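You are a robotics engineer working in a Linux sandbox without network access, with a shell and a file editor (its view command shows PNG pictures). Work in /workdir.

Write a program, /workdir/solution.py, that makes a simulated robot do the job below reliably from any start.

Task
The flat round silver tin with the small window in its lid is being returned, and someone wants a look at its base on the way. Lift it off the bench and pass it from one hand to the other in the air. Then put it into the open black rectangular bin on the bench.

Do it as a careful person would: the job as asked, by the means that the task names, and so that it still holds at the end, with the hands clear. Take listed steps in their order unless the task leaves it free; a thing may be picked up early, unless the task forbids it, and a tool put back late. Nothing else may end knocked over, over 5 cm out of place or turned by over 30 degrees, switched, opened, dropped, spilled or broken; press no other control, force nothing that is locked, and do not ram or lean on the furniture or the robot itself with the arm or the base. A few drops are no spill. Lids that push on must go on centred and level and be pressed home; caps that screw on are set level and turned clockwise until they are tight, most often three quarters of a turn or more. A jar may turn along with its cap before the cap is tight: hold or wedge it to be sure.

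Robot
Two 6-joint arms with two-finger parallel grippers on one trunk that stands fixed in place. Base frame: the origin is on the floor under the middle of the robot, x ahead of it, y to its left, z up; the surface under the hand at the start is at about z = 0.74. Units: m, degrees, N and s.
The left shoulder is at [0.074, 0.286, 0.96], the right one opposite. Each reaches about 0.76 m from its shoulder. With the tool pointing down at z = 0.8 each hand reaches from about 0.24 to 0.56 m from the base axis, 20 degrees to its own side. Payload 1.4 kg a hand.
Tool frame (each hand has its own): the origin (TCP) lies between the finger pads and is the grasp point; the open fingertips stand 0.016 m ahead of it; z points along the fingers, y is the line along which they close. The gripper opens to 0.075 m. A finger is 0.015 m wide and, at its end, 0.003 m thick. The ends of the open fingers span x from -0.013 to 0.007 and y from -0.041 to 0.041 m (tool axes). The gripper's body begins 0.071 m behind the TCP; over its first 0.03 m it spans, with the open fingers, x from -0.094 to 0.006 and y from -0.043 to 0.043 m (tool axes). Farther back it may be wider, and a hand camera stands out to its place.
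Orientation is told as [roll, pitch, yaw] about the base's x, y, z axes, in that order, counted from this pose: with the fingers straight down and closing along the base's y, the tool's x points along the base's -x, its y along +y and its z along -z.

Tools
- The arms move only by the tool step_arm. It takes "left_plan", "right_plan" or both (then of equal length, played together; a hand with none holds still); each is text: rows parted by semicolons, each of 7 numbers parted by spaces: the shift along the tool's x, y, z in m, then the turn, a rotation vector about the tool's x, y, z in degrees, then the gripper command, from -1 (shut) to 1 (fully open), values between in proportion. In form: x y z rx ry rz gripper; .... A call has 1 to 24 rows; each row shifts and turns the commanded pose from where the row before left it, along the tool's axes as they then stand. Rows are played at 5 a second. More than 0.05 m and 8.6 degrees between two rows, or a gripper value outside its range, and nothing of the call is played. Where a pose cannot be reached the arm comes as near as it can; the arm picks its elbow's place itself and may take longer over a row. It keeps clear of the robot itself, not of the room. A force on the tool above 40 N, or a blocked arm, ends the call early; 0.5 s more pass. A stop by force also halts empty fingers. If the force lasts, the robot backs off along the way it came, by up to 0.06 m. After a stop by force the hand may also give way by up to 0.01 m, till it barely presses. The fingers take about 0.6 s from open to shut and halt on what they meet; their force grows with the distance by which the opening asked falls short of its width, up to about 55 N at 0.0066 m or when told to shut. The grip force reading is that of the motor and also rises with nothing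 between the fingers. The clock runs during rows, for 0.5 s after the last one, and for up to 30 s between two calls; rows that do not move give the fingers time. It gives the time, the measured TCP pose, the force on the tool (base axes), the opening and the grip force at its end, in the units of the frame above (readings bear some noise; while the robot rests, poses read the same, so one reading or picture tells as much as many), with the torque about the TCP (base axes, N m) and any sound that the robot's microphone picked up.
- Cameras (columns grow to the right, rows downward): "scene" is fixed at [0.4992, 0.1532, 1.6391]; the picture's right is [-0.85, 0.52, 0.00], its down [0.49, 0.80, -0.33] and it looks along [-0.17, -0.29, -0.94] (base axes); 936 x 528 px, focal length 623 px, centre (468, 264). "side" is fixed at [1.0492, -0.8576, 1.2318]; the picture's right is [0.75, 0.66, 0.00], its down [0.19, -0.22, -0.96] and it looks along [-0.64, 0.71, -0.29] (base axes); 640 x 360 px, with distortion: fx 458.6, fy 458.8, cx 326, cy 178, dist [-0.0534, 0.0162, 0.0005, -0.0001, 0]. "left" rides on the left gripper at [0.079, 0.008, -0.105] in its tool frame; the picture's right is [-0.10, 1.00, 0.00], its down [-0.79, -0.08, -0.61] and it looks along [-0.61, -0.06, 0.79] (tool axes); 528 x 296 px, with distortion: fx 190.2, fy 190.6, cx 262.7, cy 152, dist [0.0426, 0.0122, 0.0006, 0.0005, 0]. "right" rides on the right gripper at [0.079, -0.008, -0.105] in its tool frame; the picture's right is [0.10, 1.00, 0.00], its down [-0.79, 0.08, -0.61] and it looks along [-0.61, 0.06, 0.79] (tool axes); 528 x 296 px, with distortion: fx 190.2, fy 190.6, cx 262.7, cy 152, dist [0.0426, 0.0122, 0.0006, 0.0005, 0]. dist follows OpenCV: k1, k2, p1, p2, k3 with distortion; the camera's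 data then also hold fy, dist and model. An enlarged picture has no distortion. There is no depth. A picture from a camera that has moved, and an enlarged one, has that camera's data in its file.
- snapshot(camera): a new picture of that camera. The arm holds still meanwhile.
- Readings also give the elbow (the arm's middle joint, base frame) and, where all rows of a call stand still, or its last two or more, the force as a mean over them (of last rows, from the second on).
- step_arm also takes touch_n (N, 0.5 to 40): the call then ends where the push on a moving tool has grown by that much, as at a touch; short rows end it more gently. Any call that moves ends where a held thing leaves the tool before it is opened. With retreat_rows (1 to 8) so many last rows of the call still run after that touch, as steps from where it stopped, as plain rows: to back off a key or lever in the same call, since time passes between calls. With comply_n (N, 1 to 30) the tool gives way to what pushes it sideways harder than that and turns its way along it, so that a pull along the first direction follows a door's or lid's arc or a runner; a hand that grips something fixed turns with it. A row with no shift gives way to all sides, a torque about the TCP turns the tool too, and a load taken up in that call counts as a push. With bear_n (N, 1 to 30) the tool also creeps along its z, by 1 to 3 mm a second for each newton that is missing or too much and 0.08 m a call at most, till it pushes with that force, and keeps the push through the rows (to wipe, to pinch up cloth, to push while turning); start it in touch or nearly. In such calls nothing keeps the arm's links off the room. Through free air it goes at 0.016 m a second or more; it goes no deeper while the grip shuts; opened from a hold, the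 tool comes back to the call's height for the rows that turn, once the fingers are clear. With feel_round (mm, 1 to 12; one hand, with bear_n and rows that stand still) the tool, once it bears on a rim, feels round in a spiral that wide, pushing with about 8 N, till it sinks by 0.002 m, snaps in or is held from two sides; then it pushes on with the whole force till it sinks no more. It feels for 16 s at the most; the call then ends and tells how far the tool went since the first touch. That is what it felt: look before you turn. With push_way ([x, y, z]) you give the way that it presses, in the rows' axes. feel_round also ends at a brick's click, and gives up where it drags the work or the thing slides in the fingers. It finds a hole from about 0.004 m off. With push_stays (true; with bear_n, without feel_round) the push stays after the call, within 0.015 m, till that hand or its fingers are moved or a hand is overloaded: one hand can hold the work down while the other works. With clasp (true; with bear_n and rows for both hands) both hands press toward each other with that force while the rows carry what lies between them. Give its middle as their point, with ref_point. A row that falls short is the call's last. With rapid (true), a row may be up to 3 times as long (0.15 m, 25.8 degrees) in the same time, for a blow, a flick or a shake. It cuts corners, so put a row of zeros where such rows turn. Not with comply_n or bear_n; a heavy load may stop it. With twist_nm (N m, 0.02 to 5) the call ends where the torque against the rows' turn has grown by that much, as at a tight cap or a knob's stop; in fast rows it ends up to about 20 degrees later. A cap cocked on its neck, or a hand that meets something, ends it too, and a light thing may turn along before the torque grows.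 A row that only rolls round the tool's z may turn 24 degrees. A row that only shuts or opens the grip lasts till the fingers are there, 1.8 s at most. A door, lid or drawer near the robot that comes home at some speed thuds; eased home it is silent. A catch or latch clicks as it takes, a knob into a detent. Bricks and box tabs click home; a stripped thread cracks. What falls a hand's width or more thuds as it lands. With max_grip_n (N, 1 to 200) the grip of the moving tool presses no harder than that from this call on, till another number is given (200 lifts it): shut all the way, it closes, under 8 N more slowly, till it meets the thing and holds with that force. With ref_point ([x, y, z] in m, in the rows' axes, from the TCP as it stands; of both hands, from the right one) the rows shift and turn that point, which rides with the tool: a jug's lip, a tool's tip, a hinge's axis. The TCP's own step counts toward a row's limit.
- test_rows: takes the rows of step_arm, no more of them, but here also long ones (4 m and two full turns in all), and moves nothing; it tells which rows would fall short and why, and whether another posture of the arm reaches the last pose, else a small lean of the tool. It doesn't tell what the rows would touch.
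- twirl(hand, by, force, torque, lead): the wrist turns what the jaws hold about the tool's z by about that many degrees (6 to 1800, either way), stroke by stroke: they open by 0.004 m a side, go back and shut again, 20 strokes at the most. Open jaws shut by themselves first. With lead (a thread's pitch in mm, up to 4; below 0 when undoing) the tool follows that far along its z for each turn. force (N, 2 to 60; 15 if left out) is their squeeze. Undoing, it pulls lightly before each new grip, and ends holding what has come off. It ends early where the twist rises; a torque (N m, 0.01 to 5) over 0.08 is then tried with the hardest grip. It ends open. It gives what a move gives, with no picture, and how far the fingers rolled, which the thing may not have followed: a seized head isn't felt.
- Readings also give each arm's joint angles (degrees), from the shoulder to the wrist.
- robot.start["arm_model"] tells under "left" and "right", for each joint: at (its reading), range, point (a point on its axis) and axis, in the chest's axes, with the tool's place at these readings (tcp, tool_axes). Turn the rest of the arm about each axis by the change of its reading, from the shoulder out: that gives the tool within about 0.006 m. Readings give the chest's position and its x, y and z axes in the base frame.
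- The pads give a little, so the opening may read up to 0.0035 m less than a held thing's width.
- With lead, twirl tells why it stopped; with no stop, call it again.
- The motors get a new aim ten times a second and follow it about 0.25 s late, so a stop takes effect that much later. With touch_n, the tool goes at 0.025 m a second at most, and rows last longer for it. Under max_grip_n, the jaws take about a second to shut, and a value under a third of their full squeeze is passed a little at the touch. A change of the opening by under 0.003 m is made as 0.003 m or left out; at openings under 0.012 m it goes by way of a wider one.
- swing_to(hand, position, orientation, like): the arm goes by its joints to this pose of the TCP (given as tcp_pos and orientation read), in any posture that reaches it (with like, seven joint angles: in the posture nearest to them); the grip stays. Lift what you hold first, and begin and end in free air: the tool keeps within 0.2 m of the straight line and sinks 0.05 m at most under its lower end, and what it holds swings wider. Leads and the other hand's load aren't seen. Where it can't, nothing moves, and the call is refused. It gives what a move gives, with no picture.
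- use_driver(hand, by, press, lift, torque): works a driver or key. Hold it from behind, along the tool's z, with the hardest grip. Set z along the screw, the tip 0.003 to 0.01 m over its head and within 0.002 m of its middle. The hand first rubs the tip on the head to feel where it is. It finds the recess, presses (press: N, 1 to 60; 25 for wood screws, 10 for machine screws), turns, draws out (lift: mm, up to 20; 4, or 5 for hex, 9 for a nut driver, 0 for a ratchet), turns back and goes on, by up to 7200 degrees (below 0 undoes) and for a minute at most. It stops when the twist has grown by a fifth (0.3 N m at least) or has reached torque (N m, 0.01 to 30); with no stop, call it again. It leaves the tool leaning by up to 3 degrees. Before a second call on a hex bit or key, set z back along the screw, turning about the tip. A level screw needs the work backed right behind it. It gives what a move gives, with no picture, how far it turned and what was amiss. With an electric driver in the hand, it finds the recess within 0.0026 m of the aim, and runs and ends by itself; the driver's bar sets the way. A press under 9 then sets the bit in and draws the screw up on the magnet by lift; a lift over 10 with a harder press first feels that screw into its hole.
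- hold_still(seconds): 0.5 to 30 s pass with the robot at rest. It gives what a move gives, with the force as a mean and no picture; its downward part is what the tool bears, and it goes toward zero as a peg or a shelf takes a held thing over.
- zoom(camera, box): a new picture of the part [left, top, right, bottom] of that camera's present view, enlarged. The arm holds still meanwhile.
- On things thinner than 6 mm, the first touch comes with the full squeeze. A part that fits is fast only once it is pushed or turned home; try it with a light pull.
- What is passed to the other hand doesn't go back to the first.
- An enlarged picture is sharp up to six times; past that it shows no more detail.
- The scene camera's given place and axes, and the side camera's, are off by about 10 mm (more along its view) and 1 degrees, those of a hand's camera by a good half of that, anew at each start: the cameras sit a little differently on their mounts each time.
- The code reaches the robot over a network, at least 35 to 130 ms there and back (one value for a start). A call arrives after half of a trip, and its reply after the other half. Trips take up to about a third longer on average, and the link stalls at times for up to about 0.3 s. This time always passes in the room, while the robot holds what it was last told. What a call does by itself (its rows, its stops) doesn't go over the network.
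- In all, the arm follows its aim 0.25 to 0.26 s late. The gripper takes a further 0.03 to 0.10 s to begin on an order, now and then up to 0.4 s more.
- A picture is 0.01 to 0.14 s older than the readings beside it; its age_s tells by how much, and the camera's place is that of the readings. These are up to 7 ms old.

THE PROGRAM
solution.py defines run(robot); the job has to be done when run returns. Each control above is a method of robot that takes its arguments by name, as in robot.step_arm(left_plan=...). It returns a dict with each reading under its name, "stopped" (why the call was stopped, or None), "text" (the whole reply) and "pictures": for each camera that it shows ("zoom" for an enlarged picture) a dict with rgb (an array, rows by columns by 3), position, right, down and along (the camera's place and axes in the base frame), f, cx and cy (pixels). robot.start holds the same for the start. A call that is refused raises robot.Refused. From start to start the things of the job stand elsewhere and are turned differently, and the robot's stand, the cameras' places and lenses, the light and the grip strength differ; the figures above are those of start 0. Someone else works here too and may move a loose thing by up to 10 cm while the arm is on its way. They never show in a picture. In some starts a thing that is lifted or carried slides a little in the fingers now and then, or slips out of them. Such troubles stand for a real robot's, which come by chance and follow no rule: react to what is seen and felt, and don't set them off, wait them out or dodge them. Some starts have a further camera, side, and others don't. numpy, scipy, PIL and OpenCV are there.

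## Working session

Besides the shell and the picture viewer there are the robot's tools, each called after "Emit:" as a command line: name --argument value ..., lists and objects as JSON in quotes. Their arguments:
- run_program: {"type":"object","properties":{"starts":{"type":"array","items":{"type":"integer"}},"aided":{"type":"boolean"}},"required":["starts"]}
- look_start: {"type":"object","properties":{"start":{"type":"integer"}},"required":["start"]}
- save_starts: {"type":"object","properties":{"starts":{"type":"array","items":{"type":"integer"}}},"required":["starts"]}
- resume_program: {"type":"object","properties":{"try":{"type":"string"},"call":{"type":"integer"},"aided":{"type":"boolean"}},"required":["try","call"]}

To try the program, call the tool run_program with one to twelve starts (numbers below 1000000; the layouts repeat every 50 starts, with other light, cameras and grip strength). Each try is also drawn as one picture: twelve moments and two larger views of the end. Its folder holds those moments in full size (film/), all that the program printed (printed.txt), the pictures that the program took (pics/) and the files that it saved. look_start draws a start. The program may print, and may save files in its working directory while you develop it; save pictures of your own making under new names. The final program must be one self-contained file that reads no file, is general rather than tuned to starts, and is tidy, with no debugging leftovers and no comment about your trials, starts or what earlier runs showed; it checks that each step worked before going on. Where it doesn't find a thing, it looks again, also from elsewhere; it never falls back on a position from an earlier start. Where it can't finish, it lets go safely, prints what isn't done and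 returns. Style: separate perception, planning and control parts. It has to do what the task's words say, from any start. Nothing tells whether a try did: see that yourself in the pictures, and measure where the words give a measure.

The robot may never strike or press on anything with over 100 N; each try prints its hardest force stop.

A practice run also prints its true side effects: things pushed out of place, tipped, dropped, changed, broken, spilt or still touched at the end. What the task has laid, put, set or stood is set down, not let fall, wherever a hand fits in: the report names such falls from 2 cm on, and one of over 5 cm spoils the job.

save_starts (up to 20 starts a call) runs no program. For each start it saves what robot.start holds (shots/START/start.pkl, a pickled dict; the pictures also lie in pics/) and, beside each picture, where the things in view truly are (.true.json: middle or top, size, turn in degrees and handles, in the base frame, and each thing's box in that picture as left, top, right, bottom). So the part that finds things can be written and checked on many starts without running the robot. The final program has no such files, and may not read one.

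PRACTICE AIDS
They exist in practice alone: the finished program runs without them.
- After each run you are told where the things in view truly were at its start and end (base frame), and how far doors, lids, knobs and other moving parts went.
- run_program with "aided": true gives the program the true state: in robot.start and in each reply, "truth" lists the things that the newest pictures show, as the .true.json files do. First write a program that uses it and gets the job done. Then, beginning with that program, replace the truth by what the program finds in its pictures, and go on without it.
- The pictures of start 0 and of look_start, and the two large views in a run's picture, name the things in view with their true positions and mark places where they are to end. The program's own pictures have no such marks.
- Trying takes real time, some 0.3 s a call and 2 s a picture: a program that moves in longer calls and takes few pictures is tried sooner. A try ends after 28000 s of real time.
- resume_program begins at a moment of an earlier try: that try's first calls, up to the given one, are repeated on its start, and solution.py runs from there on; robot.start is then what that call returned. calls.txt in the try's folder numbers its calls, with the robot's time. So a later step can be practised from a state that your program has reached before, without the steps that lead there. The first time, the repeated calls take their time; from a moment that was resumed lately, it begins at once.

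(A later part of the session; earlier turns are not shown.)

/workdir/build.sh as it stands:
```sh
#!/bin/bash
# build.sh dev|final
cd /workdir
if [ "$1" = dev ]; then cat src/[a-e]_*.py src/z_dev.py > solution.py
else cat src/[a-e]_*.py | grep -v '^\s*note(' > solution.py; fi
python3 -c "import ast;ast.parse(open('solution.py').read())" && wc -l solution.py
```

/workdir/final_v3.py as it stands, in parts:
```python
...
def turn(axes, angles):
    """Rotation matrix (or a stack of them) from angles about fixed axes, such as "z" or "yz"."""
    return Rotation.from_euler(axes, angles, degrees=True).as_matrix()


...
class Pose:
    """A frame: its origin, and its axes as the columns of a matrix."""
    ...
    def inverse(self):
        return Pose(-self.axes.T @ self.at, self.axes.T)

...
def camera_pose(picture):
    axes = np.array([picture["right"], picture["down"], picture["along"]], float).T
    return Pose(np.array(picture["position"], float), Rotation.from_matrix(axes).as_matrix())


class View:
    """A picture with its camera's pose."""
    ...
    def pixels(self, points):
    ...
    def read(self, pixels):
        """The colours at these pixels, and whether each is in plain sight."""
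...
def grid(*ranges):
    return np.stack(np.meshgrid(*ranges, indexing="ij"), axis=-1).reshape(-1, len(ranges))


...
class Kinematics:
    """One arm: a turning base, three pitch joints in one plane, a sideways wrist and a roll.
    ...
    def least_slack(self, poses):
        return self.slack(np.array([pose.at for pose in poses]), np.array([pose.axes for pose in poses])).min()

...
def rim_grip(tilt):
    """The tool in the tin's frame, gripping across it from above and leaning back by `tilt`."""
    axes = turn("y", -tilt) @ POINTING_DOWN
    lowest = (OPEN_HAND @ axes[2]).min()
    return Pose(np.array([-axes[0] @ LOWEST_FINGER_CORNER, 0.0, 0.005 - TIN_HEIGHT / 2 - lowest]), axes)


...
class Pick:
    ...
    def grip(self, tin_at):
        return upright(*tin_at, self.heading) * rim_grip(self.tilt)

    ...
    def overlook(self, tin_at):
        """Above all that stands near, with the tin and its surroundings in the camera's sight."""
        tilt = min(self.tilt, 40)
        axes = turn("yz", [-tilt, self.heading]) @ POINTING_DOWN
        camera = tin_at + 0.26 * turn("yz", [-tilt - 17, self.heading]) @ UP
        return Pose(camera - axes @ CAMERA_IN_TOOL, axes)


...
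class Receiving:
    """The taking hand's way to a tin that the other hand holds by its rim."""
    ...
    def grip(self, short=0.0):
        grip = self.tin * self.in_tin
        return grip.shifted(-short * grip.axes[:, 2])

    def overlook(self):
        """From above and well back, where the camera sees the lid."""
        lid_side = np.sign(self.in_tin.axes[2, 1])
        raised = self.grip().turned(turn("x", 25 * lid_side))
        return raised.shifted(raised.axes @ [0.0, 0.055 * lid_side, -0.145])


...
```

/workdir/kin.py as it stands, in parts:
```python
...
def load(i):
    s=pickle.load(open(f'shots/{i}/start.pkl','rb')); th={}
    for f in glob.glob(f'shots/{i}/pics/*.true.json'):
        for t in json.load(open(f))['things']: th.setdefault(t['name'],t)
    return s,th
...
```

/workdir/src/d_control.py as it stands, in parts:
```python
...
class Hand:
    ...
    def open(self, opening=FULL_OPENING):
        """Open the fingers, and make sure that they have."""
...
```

```bash
cd /workdir && cp final_v3.py solution.py && ls runs/049_start947/pics runs/050_start947/pics; cat src/z_dev.py; cat dv.sh; sed -n 1,60p devlib.py
```

```text
runs/049_start947/pics:
057_left.json
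057_left.png
058_right.json
058_right.png
059_scene.json
059_scene.png

runs/050_start947/pics:
054_left.json
054_left.png
055_right.json
055_right.png
056_side.json
056_side.png


# ---- development only ----
import pickle as _pickle, time as _time, traceback as _tb
np.set_printoptions(precision=1, suppress=True, linewidth=200)
_LOG = []
_TRUTH = {}

def _fmt(v):
    if isinstance(v, Pose):
        return "(%s z%s yaw %.0f)" % (v.at * 1000, v.axes[:, 2] * 57.3, bearing(v.axes[:, 0]))
    if isinstance(v, Sighting):
        return "%s sight %.2f fit %.2f" % (_fmt(v.pose), v.in_sight, v.fitting)
    if isinstance(v, Hand):
        return "%s skew %s" % (_fmt(v.pose), turn_vector(v.arm.skew))
    if isinstance(v, np.ndarray):
        return str(v * 1000)
    if isinstance(v, float):
        return "%.4f" % v
    return str(v)

_TEXT, _NOTES = [], []
def _say(*a): _TEXT.append(" ".join(str(x) for x in a))
def _plain(v):
    if isinstance(v, Pose): return (v.at, v.axes)
    if isinstance(v, Sighting): return (v.pose.at, v.pose.axes, v.in_sight, v.fitting)
    if isinstance(v, Hand): return dict(side=v.side, reading=_plain(v.reading), skew=v.arm.skew, mount=_plain(v.mount), opening=v.opening, held=_plain(v.held))
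    if isinstance(v, (np.ndarray, float, int, str, bool, type(None))): return v
    return str(v)

def note(what, **values):
    _NOTES.append((len(_LOG) - 1, what, {k: _plain(v) for k, v in values.items()}))
    if what != "look" and not what.endswith("?"): _say("##", what, " ".join("%s=%s" % (k, _fmt(v)) for k, v in values.items()))

class _Proxy:
    def __init__(self, robot):
        self._robot, self.start, self.Refused = robot, robot.start, robot.Refused
        _LOG.append(("start", {}, robot.start))
    def __getattr__(self, name):
        def call(**kw):
            reply = getattr(self._robot, name)(**kw)
            _LOG.append((name, kw, reply))
            n = len(_LOG) - 1
            if name in ("step_arm", "hold_still"):
                side = "left" if "left_plan" in kw else "right"
                odd = {k: v for k, v in reply.items() if not k.startswith(("left_", "right_", "chest", "left joints", "right joints")) and k not in ("text", "t", "pictures", "truth") and v}
                _say("%3d t%5.1f %s %s rows %d %s at %s F %s w %.1f/%.1f q %s %s" % (n, reply["t"], name[:4], side[0], kw.get(side + "_plan", "").count(";") + 1,
                      {k: v for k, v in kw.items() if "plan" not in k} or "", np.array(reply[side + "_tcp_pos"]) * 1000, reply[side + "_wrist_force"],
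                      reply["left_grip_width"] * 1000, reply["right_grip_width"] * 1000, np.round(reply[side + "_joint angles"]).astype(int)[[0, 1, 3, 4, 5, 6]], odd or ""))
            else:
                t = [x for x in reply.get("truth", []) if x["name"] in ("desiccant tin", "returns bin")] if isinstance(reply.get("truth"), list) else []
                _say("%3d %s %s" % (n, name, kw), " ".join("%s %s yaw %s tilt %s" % (x["name"][-3:], x["centre"], x["yaw"], x["tilt"]) for x in t))
            return reply
        return call

_run = run
def run(robot):
    try:
        _run(_Proxy(robot))
    except Exception:
        print(_tb.format_exc())
    open("dev.txt", "w").write("\n".join(_TEXT) + "\n")
    _pickle.dump(_NOTES, open("notes.pkl", "wb"))
    _pickle.dump(_LOG, open("log.pkl", "wb"))
#!/bin/bash
# dv.sh run from-pattern count
sed -n "/$2/,\$p" runs/$1/dev.txt | grep -v "seen bin\|## survey" | sed 's/{.camera.: //; s/ bin \[.*//; s/  */ /g; s/ was=.*tin=/ tin=/; s/ expected=.*//' | cut -c1-${4:-140} | head -$3
import numpy as np, pickle, time
from scipy.spatial.transform import Rotation as Rot
np.set_printoptions(precision=4,suppress=True,linewidth=160)
R0=np.diag([-1.,1,-1])
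def ori2R(o): return Rot.from_euler('xyz',o,degrees=True).as_matrix()@R0
def R2ori(R): return Rot.from_matrix(R@R0.T).as_euler('xyz',degrees=True)
def Rz(a): return Rot.from_euler('z',a,degrees=True).as_matrix()
def Ry(a): return Rot.from_euler('y',a,degrees=True).as_matrix()
def Rx(a): return Rot.from_euler('x',a,degrees=True).as_matrix()
def pose(r,h): return np.array(r[h+'_tcp_pos']),ori2R(r[h+'_orientation'])
def rows(p0,Ra,p1,Rb,g,step=0.03,ang=7):
    rv=Rot.from_matrix(Ra.T@Rb).as_rotvec()
    n=int(max(1,np.ceil(np.linalg.norm(p1-p0)/step),np.ceil(np.degrees(np.linalg.norm(rv))/ang)))
    out=[]
    for k in range(n):
        Rk=Ra@Rot.from_rotvec(rv*k/n).as_matrix()
        out.append(np.r_[Rk.T@(p1-p0)/n,np.degrees(rv)/n,g])
    return out
def txt(rs): return '; '.join(' '.join('%.5f'%v for v in r) for r in rs)
class B:
    def __init__(s,robot):
        s.r=robot; s.last=robot.start; s.cmd={h:pose(robot.start,h) for h in('left','right')}; s.g={'left':1,'right':1}; s.log=[]
    def go(s,h,p,R,g=None,step=0.03,ang=7,**kw):
        if g is not None: s.g[h]=g
        p=np.array(p,float)
        rs=rows(*s.cmd[h],p,R,s.g[h],step,ang)
        for k in range(0,len(rs),24):
            s.last=s.r.step_arm(**{h+'_plan':txt(rs[k:k+24])},**kw)
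            if s.last['stopped']: print('STOP',s.last['stopped'])
        s.cmd[h]=(p,R)
        pm,Rm=pose(s.last,h)
        print(h,'t',s.last['t'],'cmd',p,'err',pm-p,np.degrees(Rot.from_matrix(Rm@R.T).as_rotvec()).round(1),'F',s.last[h+'_wrist_force'],'w',s.last[h+'_grip_width'],s.last[h+'_finger_force'],'q',s.last[h+'_joint angles'])
        return s.last
    def keep(s,name,r):
        s.log.append((name,r)); pickle.dump(s.log,open('log.pkl','wb'))
def proj(c,P):
    d=np.atleast_2d(P)-c['position']; z=d@c['along']; x=d@c['right']/z; y=d@c['down']/z
    if 'dist' in c:
        k1,k2,p1,p2,k3=c['dist']; r2=x*x+y*y; m=1+k1*r2+k2*r2*r2+k3*r2**3
        x,y=x*m+2*p1*x*y+p2*(r2+2*x*x),y*m+p1*(r2+2*y*y)+2*p2*x*y
    return np.c_[c['cx']+c['f']*x,c['cy']+c.get('fy',c['f'])*y]
```

```bash
cd /workdir && python3 - <<'E'
from PIL import Image, ImageDraw
L=[('050_start947','054_left'),('050_start947','055_right'),('049_start947','057_left'),('049_start947','058_right'),('048_start947','032_right'),('048_start947','082_right')]
W,H=792,444
im=Image.new('RGB',(W*2,H*3))
for i,(r,n) in enumerate(L):
    p=Image.open(f'runs/{r}/pics/{n}.png').convert('RGB').resize((W,H),Image.LANCZOS)
    ImageDraw.Draw(p).text((5,5),r+n,fill=(255,255,0))
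    im.paste(p,((i%2)*W,(i//2)*H))
im.save('/tmp/m.png')
E
```

```text
(no output)
```

View /tmp/m.png

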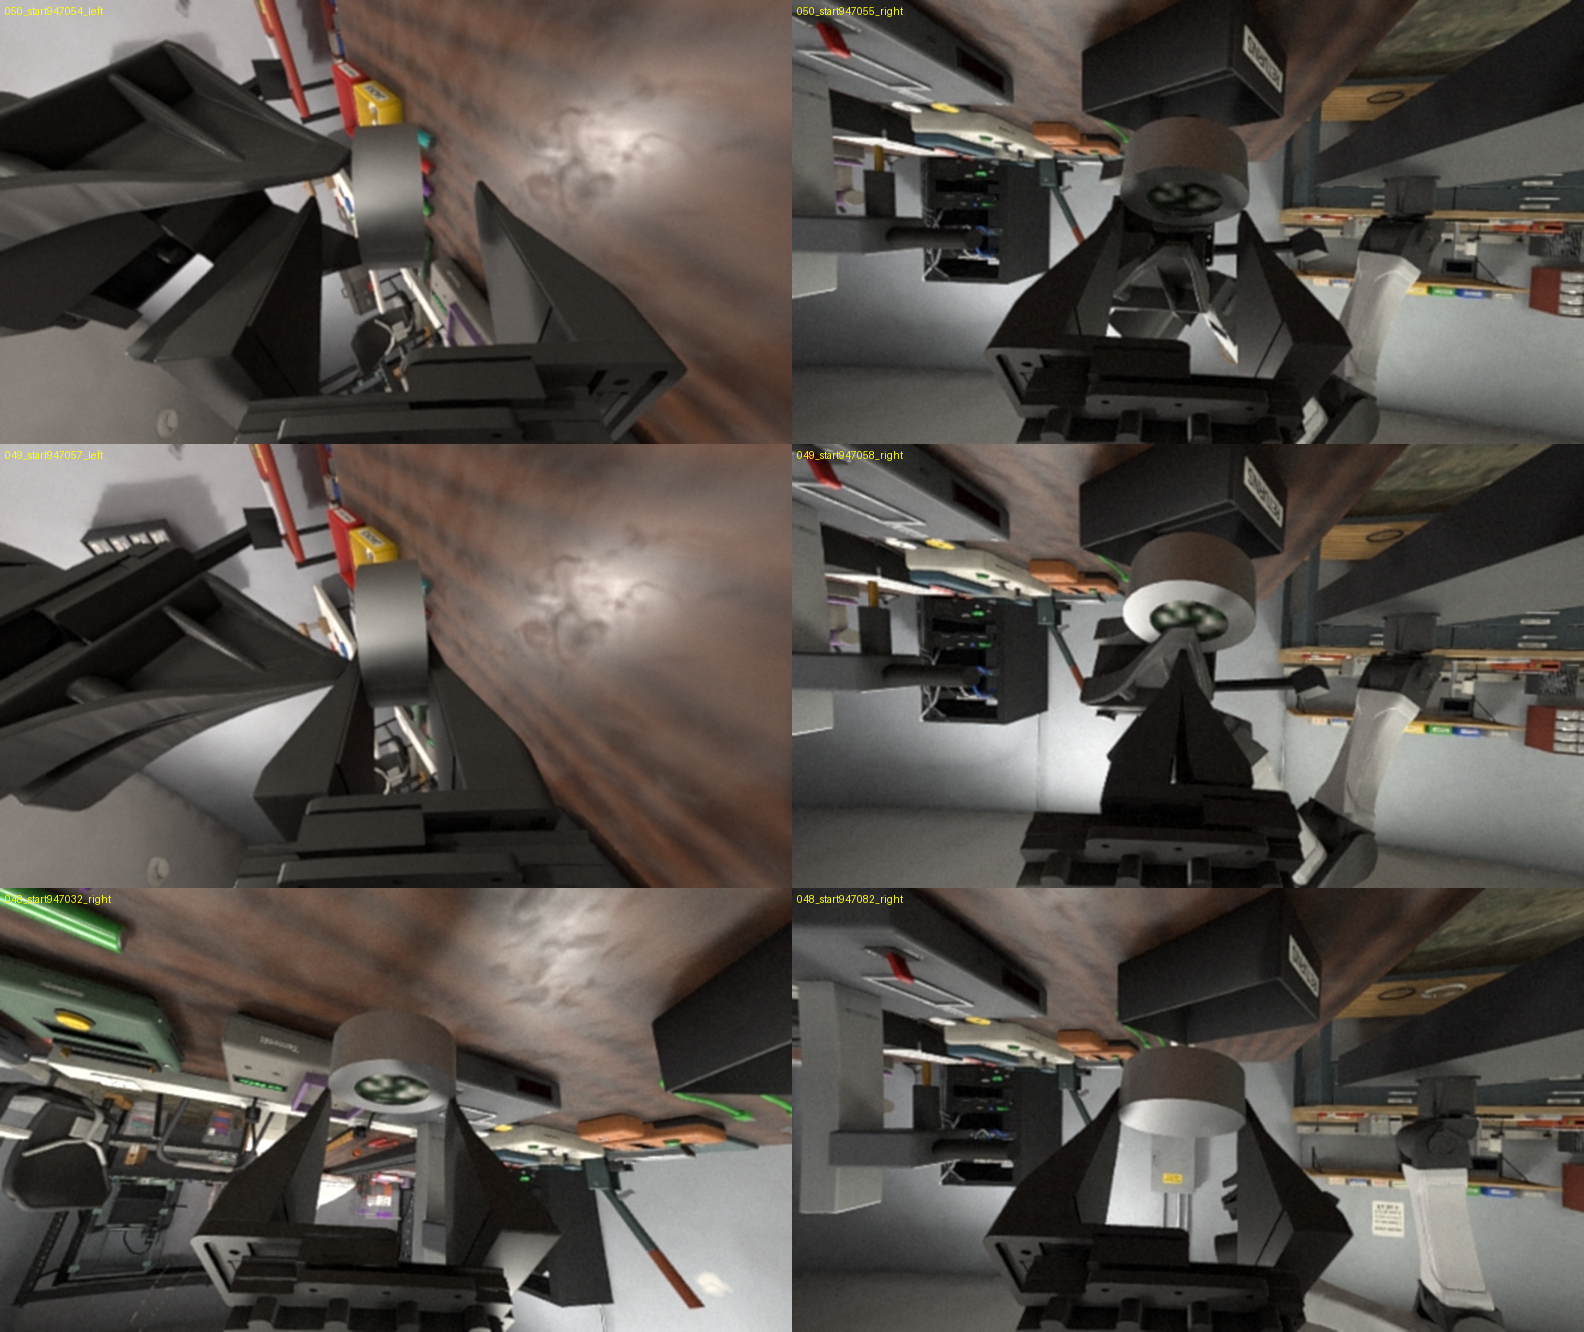

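```bash
cd /workdir && cat > /tmp/depth.py <<'E'
import glob,os,re,json,sys
from PIL import Image, ImageDraw
runs=sorted(sum([glob.glob(f'/workdir/runs/{p}_start*') for p in sys.argv[2:]],[]))
tiles=[]
for r in runs:
    pics=[os.path.basename(p)[:-4] for p in sorted(glob.glob(r+'/pics/*.png'))]
    pics=[p for p in pics if not p.startswith('000')]
    # first run of >=4 left pictures right after a right picture
    for i in range(len(pics)-4):
        if pics[i].endswith('right') and all(p.endswith('left') for p in pics[i+1:i+5]):
            im=Image.open(f'{r}/pics/{pics[i+4]}.png').convert('RGB').crop((200,65,320,185)).resize((240,240),Image.LANCZOS)
            im=im.point(lambda v:int(255*(v/255)**0.7))
            ImageDraw.Draw(im).text((3,3),r[-3:]+' '+pics[i+4],fill=(255,255,0))
            tiles.append(im)
cols=7; rows=(len(tiles)+cols-1)//cols
M=Image.new('RGB',(240*cols,240*rows))
for i,t in enumerate(tiles): M.paste(t,((i%cols)*240,(i//cols)*240))
M.save(sys.argv[1]); print(len(tiles))
E
python3 /tmp/depth.py /tmp/depth.png 038 045 046 047 048
```

```text
50
```

View /tmp/depth.png

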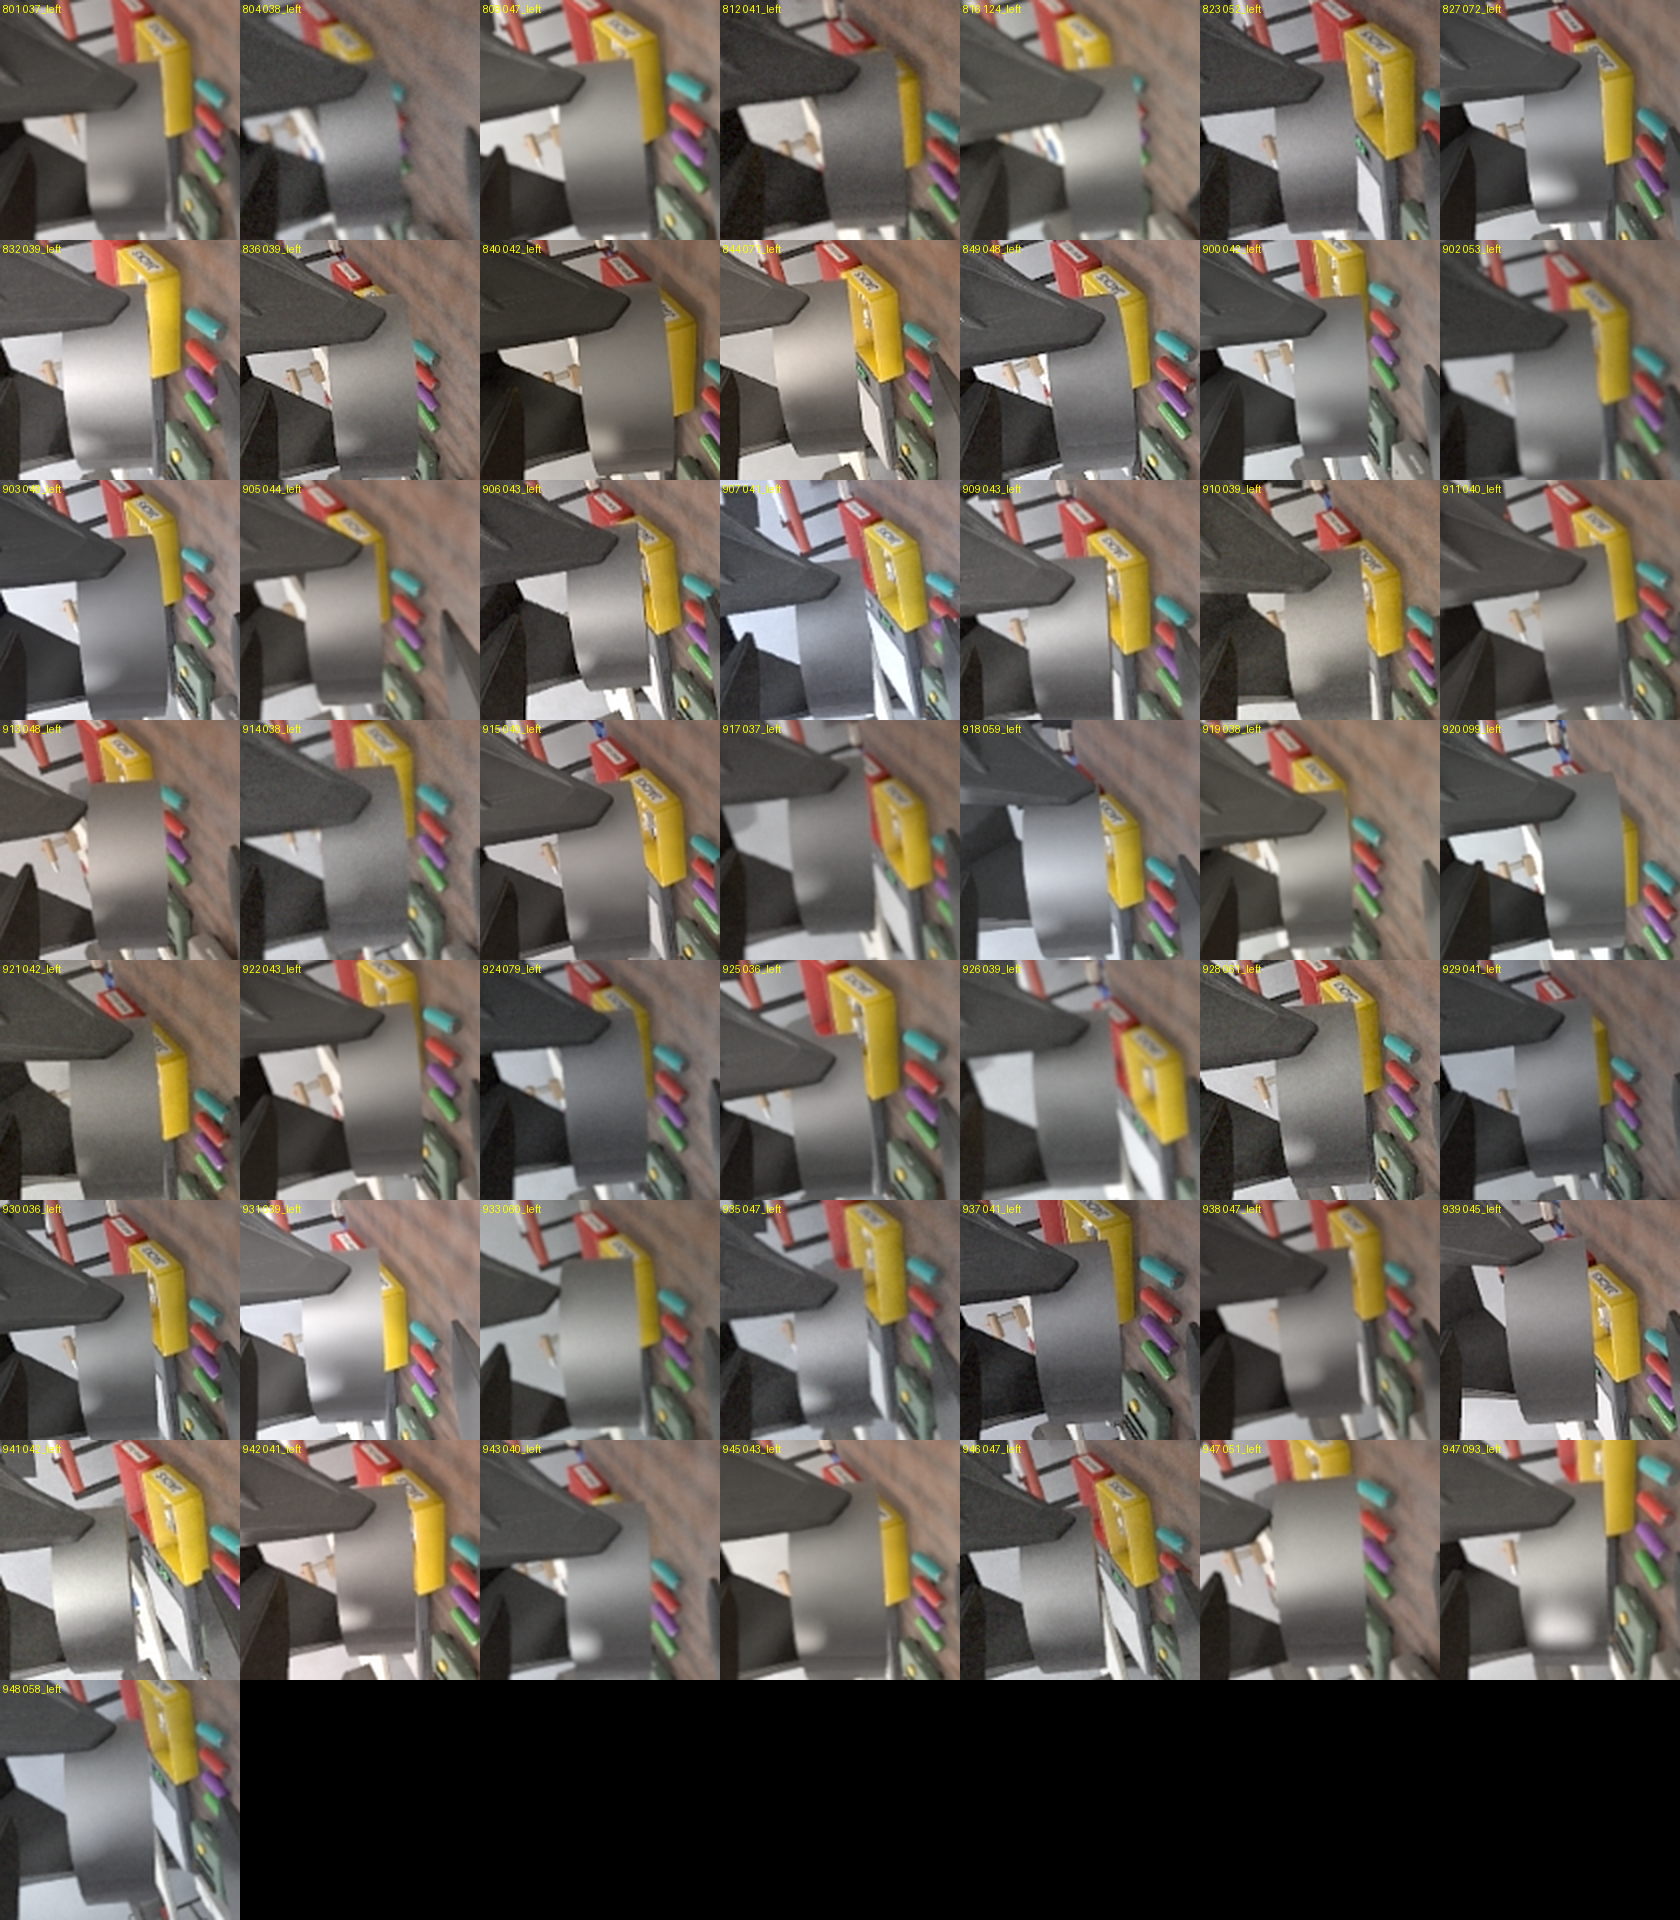

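```bash
cd /workdir && cat > /tmp/edge.py <<'E'
import pickle,json,glob,numpy as np,cv2,sys
sys.path.insert(0,'/workdir')
import final_v3 as S
from PIL import Image, ImageDraw
tiles=[]
for n in (934%50,947%50,913%50,920%50,25,45):
    st=pickle.load(open(f'/workdir/shots/{n}/start.pkl','rb'))
    p=st['pictures']['scene']
    v=S.View(p,S.camera_pose(p))
    xs=np.arange(0.95,0.1,-0.0025); ys=np.arange(0.6,-0.7,-0.0025)
    P=S.grid(xs,ys,[0.74])
    col,ok=v.read(v.pixels(P))
    img=(np.clip(col-15,0,255)*ok[:,None]).reshape(len(xs),len(ys),3).astype(np.uint8)
    im=Image.fromarray(img); d=ImageDraw.Draw(im)
    for x in (0.25,0.3,0.35,0.4,0.5):
        r=(0.95-x)/0.0025; d.line([(0,r),(len(ys),r)],fill=(0,255,255)); d.text((2,r-10),str(x),fill=(255,255,0))
    for y in (-0.2,0,0.2):
        c=(0.6-y)/0.0025; d.line([(c,0),(c,len(xs))],fill=(0,120,120))
    d.text((2,2),str(n),fill=(255,255,0))
    tiles.append(im)
w,h=tiles[0].size
M=Image.new('RGB',(3*w,2*h))
for i,t in enumerate(tiles): M.paste(t,((i%3)*w,(i//3)*h))
M.save('/tmp/edge.png')
E
python3 /tmp/edge.py; cat src/e_job.py | sed -n 1,400p | grep -n "note(" ; grep -n "note(" src/[a-d]*.py; ls runs/*/log.pkl | awk -F/ '{print $2}' | cut -c1-3 | uniq -c
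```

```text
46:                note("SETBACK", why=setback)
108:            note("survey", bin=bin_pose, tin=tin_at, lid_up=self.lid_up)
150:        note("size up", hand=hand, tin=tin, bin=self.bin, clutter=len(clutter), pick=pick, lid_up=self.lid_up)
163:            note("line up", hand=hand, tin=tin_at)
225:        note("passing", tin=way.tin)
241:        note("placing", tool=self.bin * placing.tool, held=hand.held)
268:        note("follow bin", hand=hand, bin=self.bin)
282:            note("follow bin", hand=hand, seen=sightings[-1], bin=self.bin)
289:        note("down", gap=hand.pose.at - placing.station(self.bin, 0).at, overreach=overreach)
306:        note("check", tin=tin)
src/b_perception.py:291:        note("tin?", fit=fit, likeness=likeness, window=with_window)
src/b_perception.py:351:        note("body?", score=score, fit=fit)
src/b_perception.py:379:    note("held", held=seen and tool.inverse() * seen, was=held, tin=seen)
src/b_perception.py:512:            note("bin?", fit=fit, likeness=likeness)
src/d_control.py:154:        note("look", hand=self)
      1 004
      1 005
     12 006
      6 007
      6 008
     10 009
     10 010
     10 011
      4 012
      4 013
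      5 014
      4 015
      3 016
     12 017
      4 018
      3 019
      1 020
      2 023
     12 027
      6 028
      4 029
      1 032
     12 033
     12 034
     12 035
      6 036
      2 037
      2 039
      2 044
```

View /tmp/edge.png

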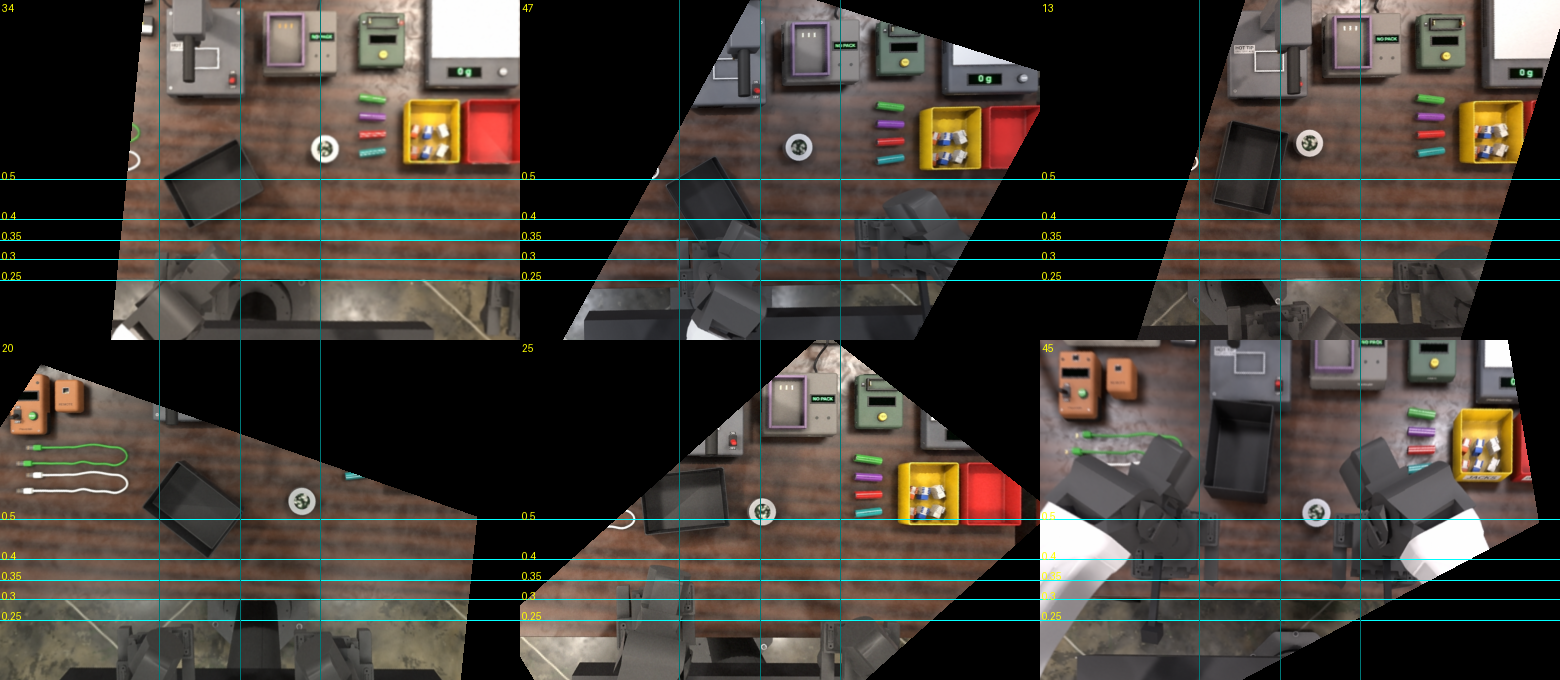

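```bash
cd /workdir && cat > /tmp/passx.py <<'E'
import pickle,glob,numpy as np,sys
sys.path.insert(0,'/workdir')
import final_v3 as S
np.set_printoptions(precision=3,suppress=True,linewidth=200)
st=pickle.load(open('shots/0/start.pkl','rb'))
g,t=S.Kinematics(st,'right'),S.Kinematics(st,'left')
for tilt in (15,25,35,45,55):
    held=S.rim_grip(tilt).inverse()
    print('tilt',tilt)
    for x in (0.38,0.42,0.46,0.50,0.54,0.58):
        row=[]
        for y in (-0.21,-0.17,-0.13,-0.09,-0.05):
            best=[]
            for yaw in (50,60,70,80,90):
                way=S.Receiving(S.Pose(np.array([x,y,0.93]),S.turn('yz',[-20,yaw])),S.RECEIVING_GRIP)
                a=g.least_slack([way.tin*held.inverse()]); b=t.least_slack([way.overlook(),way.grip(S.IN_LINE),way.grip()])
                best.append((min(a,b),yaw,a,b))
            m=max(best); row.append('%4.0f(%d g%3.0f t%3.0f)'%(m[0]*1000,m[1],m[2]*1000,m[3]*1000))
        print(' x',x,' '.join(row))
E
python3 /tmp/passx.py
cat > /tmp/traj.py <<'E'
import pickle,glob,numpy as np,sys
np.set_printoptions(precision=3,suppress=True,linewidth=200)
for r in sorted(sum([glob.glob(f'/workdir/runs/{p}_start*') for p in sys.argv[1:]],[])):
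    try: log=pickle.load(open(r+'/log.pkl','rb'))
    except Exception as e: continue
    pts=[]
    for name,kw,rep in log:
        if name!='step_arm': continue
        for side in('right','left'):
            if side+'_plan' in kw and rep[side+'_finger_force']>15 and rep[side+'_grip_width']>0.015:
                pts.append((side[0],rep['t'],*rep[side+'_tcp_pos']))
    for s in 'rl':
        q=[p for p in pts if p[0]==s]
        if q:
            m=min(q,key=lambda p:p[2]); h=max(q,key=lambda p:p[4])
            print(r[-12:] if s=='r' else '',s,'minx',np.array(m[2:]),'maxz',np.array(h[2:]),'dur %.0f'%(q[-1][1]-q[0][1]),end=' | ')
    print()
E
python3 /tmp/traj.py 034 035 036
```

```text
tilt 15
 x 0.38   59(90 g 73 t 59)   80(90 g 88 t 80)   97(90 g101 t 97)  112(90 g112 t112)  106(90 g119 t106)
 x 0.42   36(90 g 65 t 36)   55(90 g 78 t 55)   72(90 g 90 t 72)   86(90 g 99 t 86)   95(90 g 95 t 96)
 x 0.46   11(90 g 52 t 11)   29(90 g 64 t 29)   45(90 g 74 t 45)   58(90 g 72 t 58)   62(90 g 62 t 68)
 x 0.5  -16(90 g 33 t-16)    1(90 g 44 t  1)   16(90 g 43 t 16)   29(90 g 37 t 29)   28(90 g 28 t 38)
 x 0.54  -45(90 g -1 t-45)  -28(90 g  9 t-28)  -14(90 g  8 t-14)   -2(90 g  2 t -2)   -7(90 g -7 t  6)
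 x 0.58  -74(90 g-31 t-74)  -58(90 g-26 t-58)  -45(90 g-29 t-45)  -34(90 g-34 t-34)  -43(90 g-43 t-26)
tilt 25
 x 0.38   59(90 g 71 t 59)   80(90 g 93 t 80)   97(90 g114 t 97)  112(90 g132 t112)  106(90 g143 t106)
 x 0.42   36(90 g 63 t 36)   55(90 g 84 t 55)   72(90 g102 t 72)   86(90 g119 t 86)   96(90 g118 t 96)
 x 0.46   11(90 g 51 t 11)   29(90 g 70 t 29)   45(90 g 88 t 45)   58(90 g 90 t 58)   68(90 g 83 t 68)
 x 0.5  -16(90 g 33 t-16)    1(90 g 51 t  1)   16(90 g 56 t 16)   29(90 g 54 t 29)   38(90 g 48 t 38)
 x 0.54  -45(90 g  1 t-45)  -28(90 g 18 t-28)  -14(90 g 19 t-14)   -2(90 g 17 t -2)    6(90 g 12 t  6)
 x 0.58  -74(90 g-34 t-74)  -58(90 g-21 t-58)  -45(90 g-18 t-45)  -34(90 g-20 t-34)  -26(90 g-25 t-26)
tilt 35
 x 0.38   55(90 g 55 t 59)   80(90 g 92 t 80)   97(90 g 99 t 97)  105(90 g105 t112)  106(90 g113 t106)
 x 0.42   36(90 g 54 t 36)   55(90 g 84 t 55)   72(90 g 98 t 72)   86(90 g103 t 86)   96(90 g110 t 96)
 x 0.46   11(90 g 43 t 11)   29(90 g 72 t 29)   45(90 g 98 t 45)   58(90 g102 t 58)   68(90 g105 t 68)
 x 0.5  -16(90 g 26 t-16)    1(90 g 54 t  1)   16(90 g 66 t 16)   29(90 g 69 t 29)   38(90 g 68 t 38)
 x 0.54  -45(90 g -4 t-45)  -28(90 g 23 t-28)  -14(90 g 29 t-14)   -2(90 g 31 t -2)    6(90 g 30 t  6)
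 x 0.58  -74(90 g-40 t-74)  -58(90 g-23 t-58)  -45(90 g -9 t-45)  -34(90 g -7 t-34)  -26(90 g -8 t-26)
tilt 45
 x 0.38   36(80 g 66 t 36)   66(90 g 66 t 80)   71(80 g 79 t 71)   84(80 g 92 t 84)   84(90 g 84 t106)
 x 0.42   25(90 g 25 t 36)   55(90 g 66 t 55)   67(90 g 67 t 72)   72(90 g 72 t 86)   80(90 g 80 t 96)
 x 0.46   11(90 g 24 t 11)   29(90 g 65 t 29)   45(90 g 67 t 45)   58(90 g 71 t 58)   68(90 g 78 t 68)
 x 0.5  -16(90 g  7 t-16)    1(90 g 48 t  1)   16(90 g 67 t 16)   29(90 g 70 t 29)   38(90 g 76 t 38)
 x 0.54  -45(90 g-25 t-45)  -28(90 g 22 t-28)  -14(90 g 37 t-14)   -2(90 g 46 t -2)    6(90 g 50 t  6)
 x 0.58  -74(90 g-55 t-74)  -58(90 g-29 t-58)  -45(90 g -2 t-45)  -34(90 g  6 t-34)  -26(90 g 10 t-26)
tilt 55
 x 0.38   36(80 g 37 t 36)   38(80 g 38 t 55)   48(80 g 48 t 71)   65(80 g 65 t 84)   76(80 g 83 t 76)
 x 0.42   11(80 g 36 t 11)   29(80 g 38 t 29)   44(80 g 48 t 44)   56(80 g 62 t 56)   64(80 g 78 t 64)
 x 0.46  -16(80 g 36 t-16)   29(90 g 30 t 29)   36(90 g 36 t 45)   40(90 g 40 t 58)   49(90 g 49 t 68)
 x 0.5  -41(90 g-41 t-16)    1(90 g 18 t  1)   16(90 g 36 t 16)   29(90 g 40 t 29)   38(90 g 47 t 38)
 x 0.54  -75(80 g 36 t-75)  -28(90 g-10 t-28)  -14(90 g 36 t-14)   -2(90 g 39 t -2)    6(90 g 46 t  6)
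 x 0.58  -89(90 g-89 t-74)  -58(90 g-50 t-58)  -45(90 g  2 t-45)  -34(90 g 20 t-34)  -26(90 g 31 t-26)
034_start601 r minx [ 0.377 -0.057  0.931] maxz [ 0.495 -0.178  0.975] dur 16 |  l minx [0.38  0.026 0.997] maxz [0.38  0.026 0.997] dur 38 | 
034_start651 r minx [ 0.379 -0.061  0.927] maxz [ 0.49  -0.185  0.978] dur 15 |  l minx [0.383 0.043 0.991] maxz [0.383 0.043 0.991] dur 29 | 
034_start652 r minx [ 0.334 -0.221  0.897] maxz [ 0.493 -0.178  0.975] dur 16 |  l minx [ 0.368 -0.085  0.975] maxz [ 0.368 -0.085  0.975] dur 28 | 
034_start657 r minx [ 0.377 -0.06   0.934] maxz [ 0.493 -0.183  0.969] dur 15 |  l minx [ 0.36  -0.037  0.953] maxz [0.42  0.041 0.979] dur 28 | 
034_start660 r minx [ 0.379 -0.106  0.932] maxz [ 0.498 -0.189  0.972] dur 16 |  l minx [ 0.381 -0.076  0.93 ] maxz [0.422 0.056 0.992] dur 24 | 
034_start663 r minx [ 0.376 -0.06   0.934] maxz [ 0.493 -0.179  0.976] dur 15 |  l minx [ 0.372 -0.039  0.928] maxz [0.513 0.048 0.976] dur 25 | 
034_start673 r minx [ 0.374 -0.102  0.934] maxz [ 0.489 -0.183  0.977] dur 16 |  l minx [ 0.368 -0.077  0.944] maxz [0.389 0.154 0.98 ] dur 28 | 
034_start676 r minx [ 0.375 -0.065  0.935] maxz [ 0.49  -0.182  0.972] dur 39 |  l minx [ 0.37  -0.038  0.937] maxz [0.519 0.076 0.96 ] dur 32 | 
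034_start679 r minx [ 0.379 -0.059  0.933] maxz [ 0.494 -0.18   0.976] dur 16 |  l minx [ 0.378 -0.037  0.931] maxz [0.51  0.054 0.967] dur 32 | 
034_start693 r minx [ 0.376 -0.055  0.934] maxz [ 0.493 -0.177  0.969] dur 15 |  l minx [ 0.372 -0.037  0.928] maxz [0.473 0.021 0.969] dur 28 | 
034_start696 r minx [ 0.378 -0.098  0.939] maxz [ 0.489 -0.176  0.973] dur 16 |  l minx [ 0.364 -0.082  0.953] maxz [0.449 0.075 0.989] dur 29 | 
034_start699 r minx [ 0.379 -0.059  0.932] maxz [ 0.493 -0.178  0.975] dur 15 |  l minx [ 0.357 -0.032  0.934] maxz [0.415 0.111 0.995] dur 24 | 
035_start601 r minx [ 0.379 -0.061  0.93 ] maxz [ 0.492 -0.182  0.975] dur 16 |  l minx [0.378 0.032 1.   ] maxz [0.378 0.032 1.   ] dur 36 | 
035_start651 r minx [ 0.377 -0.062  0.933] maxz [ 0.49  -0.18   0.979] dur 16 |  l minx [0.392 0.03  0.994] maxz [0.392 0.03  0.994] dur 32 | 
035_start673 r minx [ 0.376 -0.096  0.93 ] maxz [ 0.492 -0.178  0.977] dur 16 |  l minx [ 0.366 -0.079  0.931] maxz [0.387 0.126 0.973] dur 29 | 
035_start699 r minx [ 0.378 -0.059  0.929] maxz [ 0.493 -0.179  0.977] dur 16 |  l minx [ 0.356 -0.035  0.941] maxz [0.411 0.163 0.988] dur 29 | 
035_start701 r minx [ 0.333 -0.261  0.897] maxz [ 0.492 -0.177  0.977] dur 34 |  l minx [0.388 0.032 0.996] maxz [0.388 0.032 0.996] dur 31 | 
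035_start710 r minx [ 0.377 -0.103  0.936] maxz [ 0.487 -0.181  0.972] dur 15 |  l minx [ 0.378 -0.073  0.93 ] maxz [0.427 0.089 0.993] dur 27 | 
035_start717 r minx [ 0.377 -0.062  0.933] maxz [ 0.491 -0.177  0.971] dur 16 |  l minx [ 0.379 -0.044  0.933] maxz [0.498 0.099 0.967] dur 31 | 
035_start723 r minx [ 0.379 -0.097  0.933] maxz [ 0.489 -0.178  0.976] dur 15 |  l minx [ 0.371 -0.079  0.932] maxz [0.403 0.113 0.98 ] dur 28 | 
035_start734 r minx [ 0.375 -0.06   0.928] maxz [ 0.497 -0.186  0.974] dur 16 |  l minx [ 0.363 -0.024  0.952] maxz [0.426 0.016 0.979] dur 32 | 
035_start741 r minx [ 0.376 -0.097  0.935] maxz [ 0.496 -0.18   0.971] dur 16 |  l minx [ 0.379 -0.072  0.94 ] maxz [0.463 0.004 0.956] dur 30 | 
035_start745 r minx [ 0.379 -0.061  0.936] maxz [ 0.487 -0.172  0.975] dur 35 |  l minx [ 0.372 -0.038  0.935] maxz [0.607 0.066 0.955] dur 28 | 
035_start749 r minx [ 0.379 -0.059  0.937] maxz [ 0.488 -0.176  0.976] dur 16 |  l minx [ 0.362 -0.03   0.935] maxz [0.405 0.117 0.994] dur 29 | 

036_start709 r minx [0.341 0.145 0.948] maxz [0.397 0.205 0.963] dur 29 |  l minx [0.38  0.059 0.939] maxz [0.49  0.177 0.969] dur 35 | 
036_start713 r minx [0.364 0.159 0.951] maxz [0.496 0.081 0.997] dur 35 |  l minx [0.38  0.181 0.927] maxz [0.492 0.182 0.969] dur 16 | 
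036_start717 r minx [0.364 0.157 0.974] maxz [0.409 0.14  1.005] dur 67 |  l minx [0.379 0.06  0.931] maxz [0.491 0.182 0.972] dur 64 | 
036_start723 r minx [0.386 0.041 0.925] maxz [0.447 0.003 0.995] dur 30 |  l minx [0.379 0.061 0.939] maxz [0.488 0.175 0.963] dur 14 | 
036_start745 r minx [0.383 0.044 0.924] maxz [0.574 0.06  0.982] dur 30 |  l minx [0.381 0.062 0.936] maxz [0.492 0.176 0.972] dur 38 | 
```

```bash
cd /workdir && diff -r src src_bak038 && ./build.sh dev
```

```text
1529 solution.py
```

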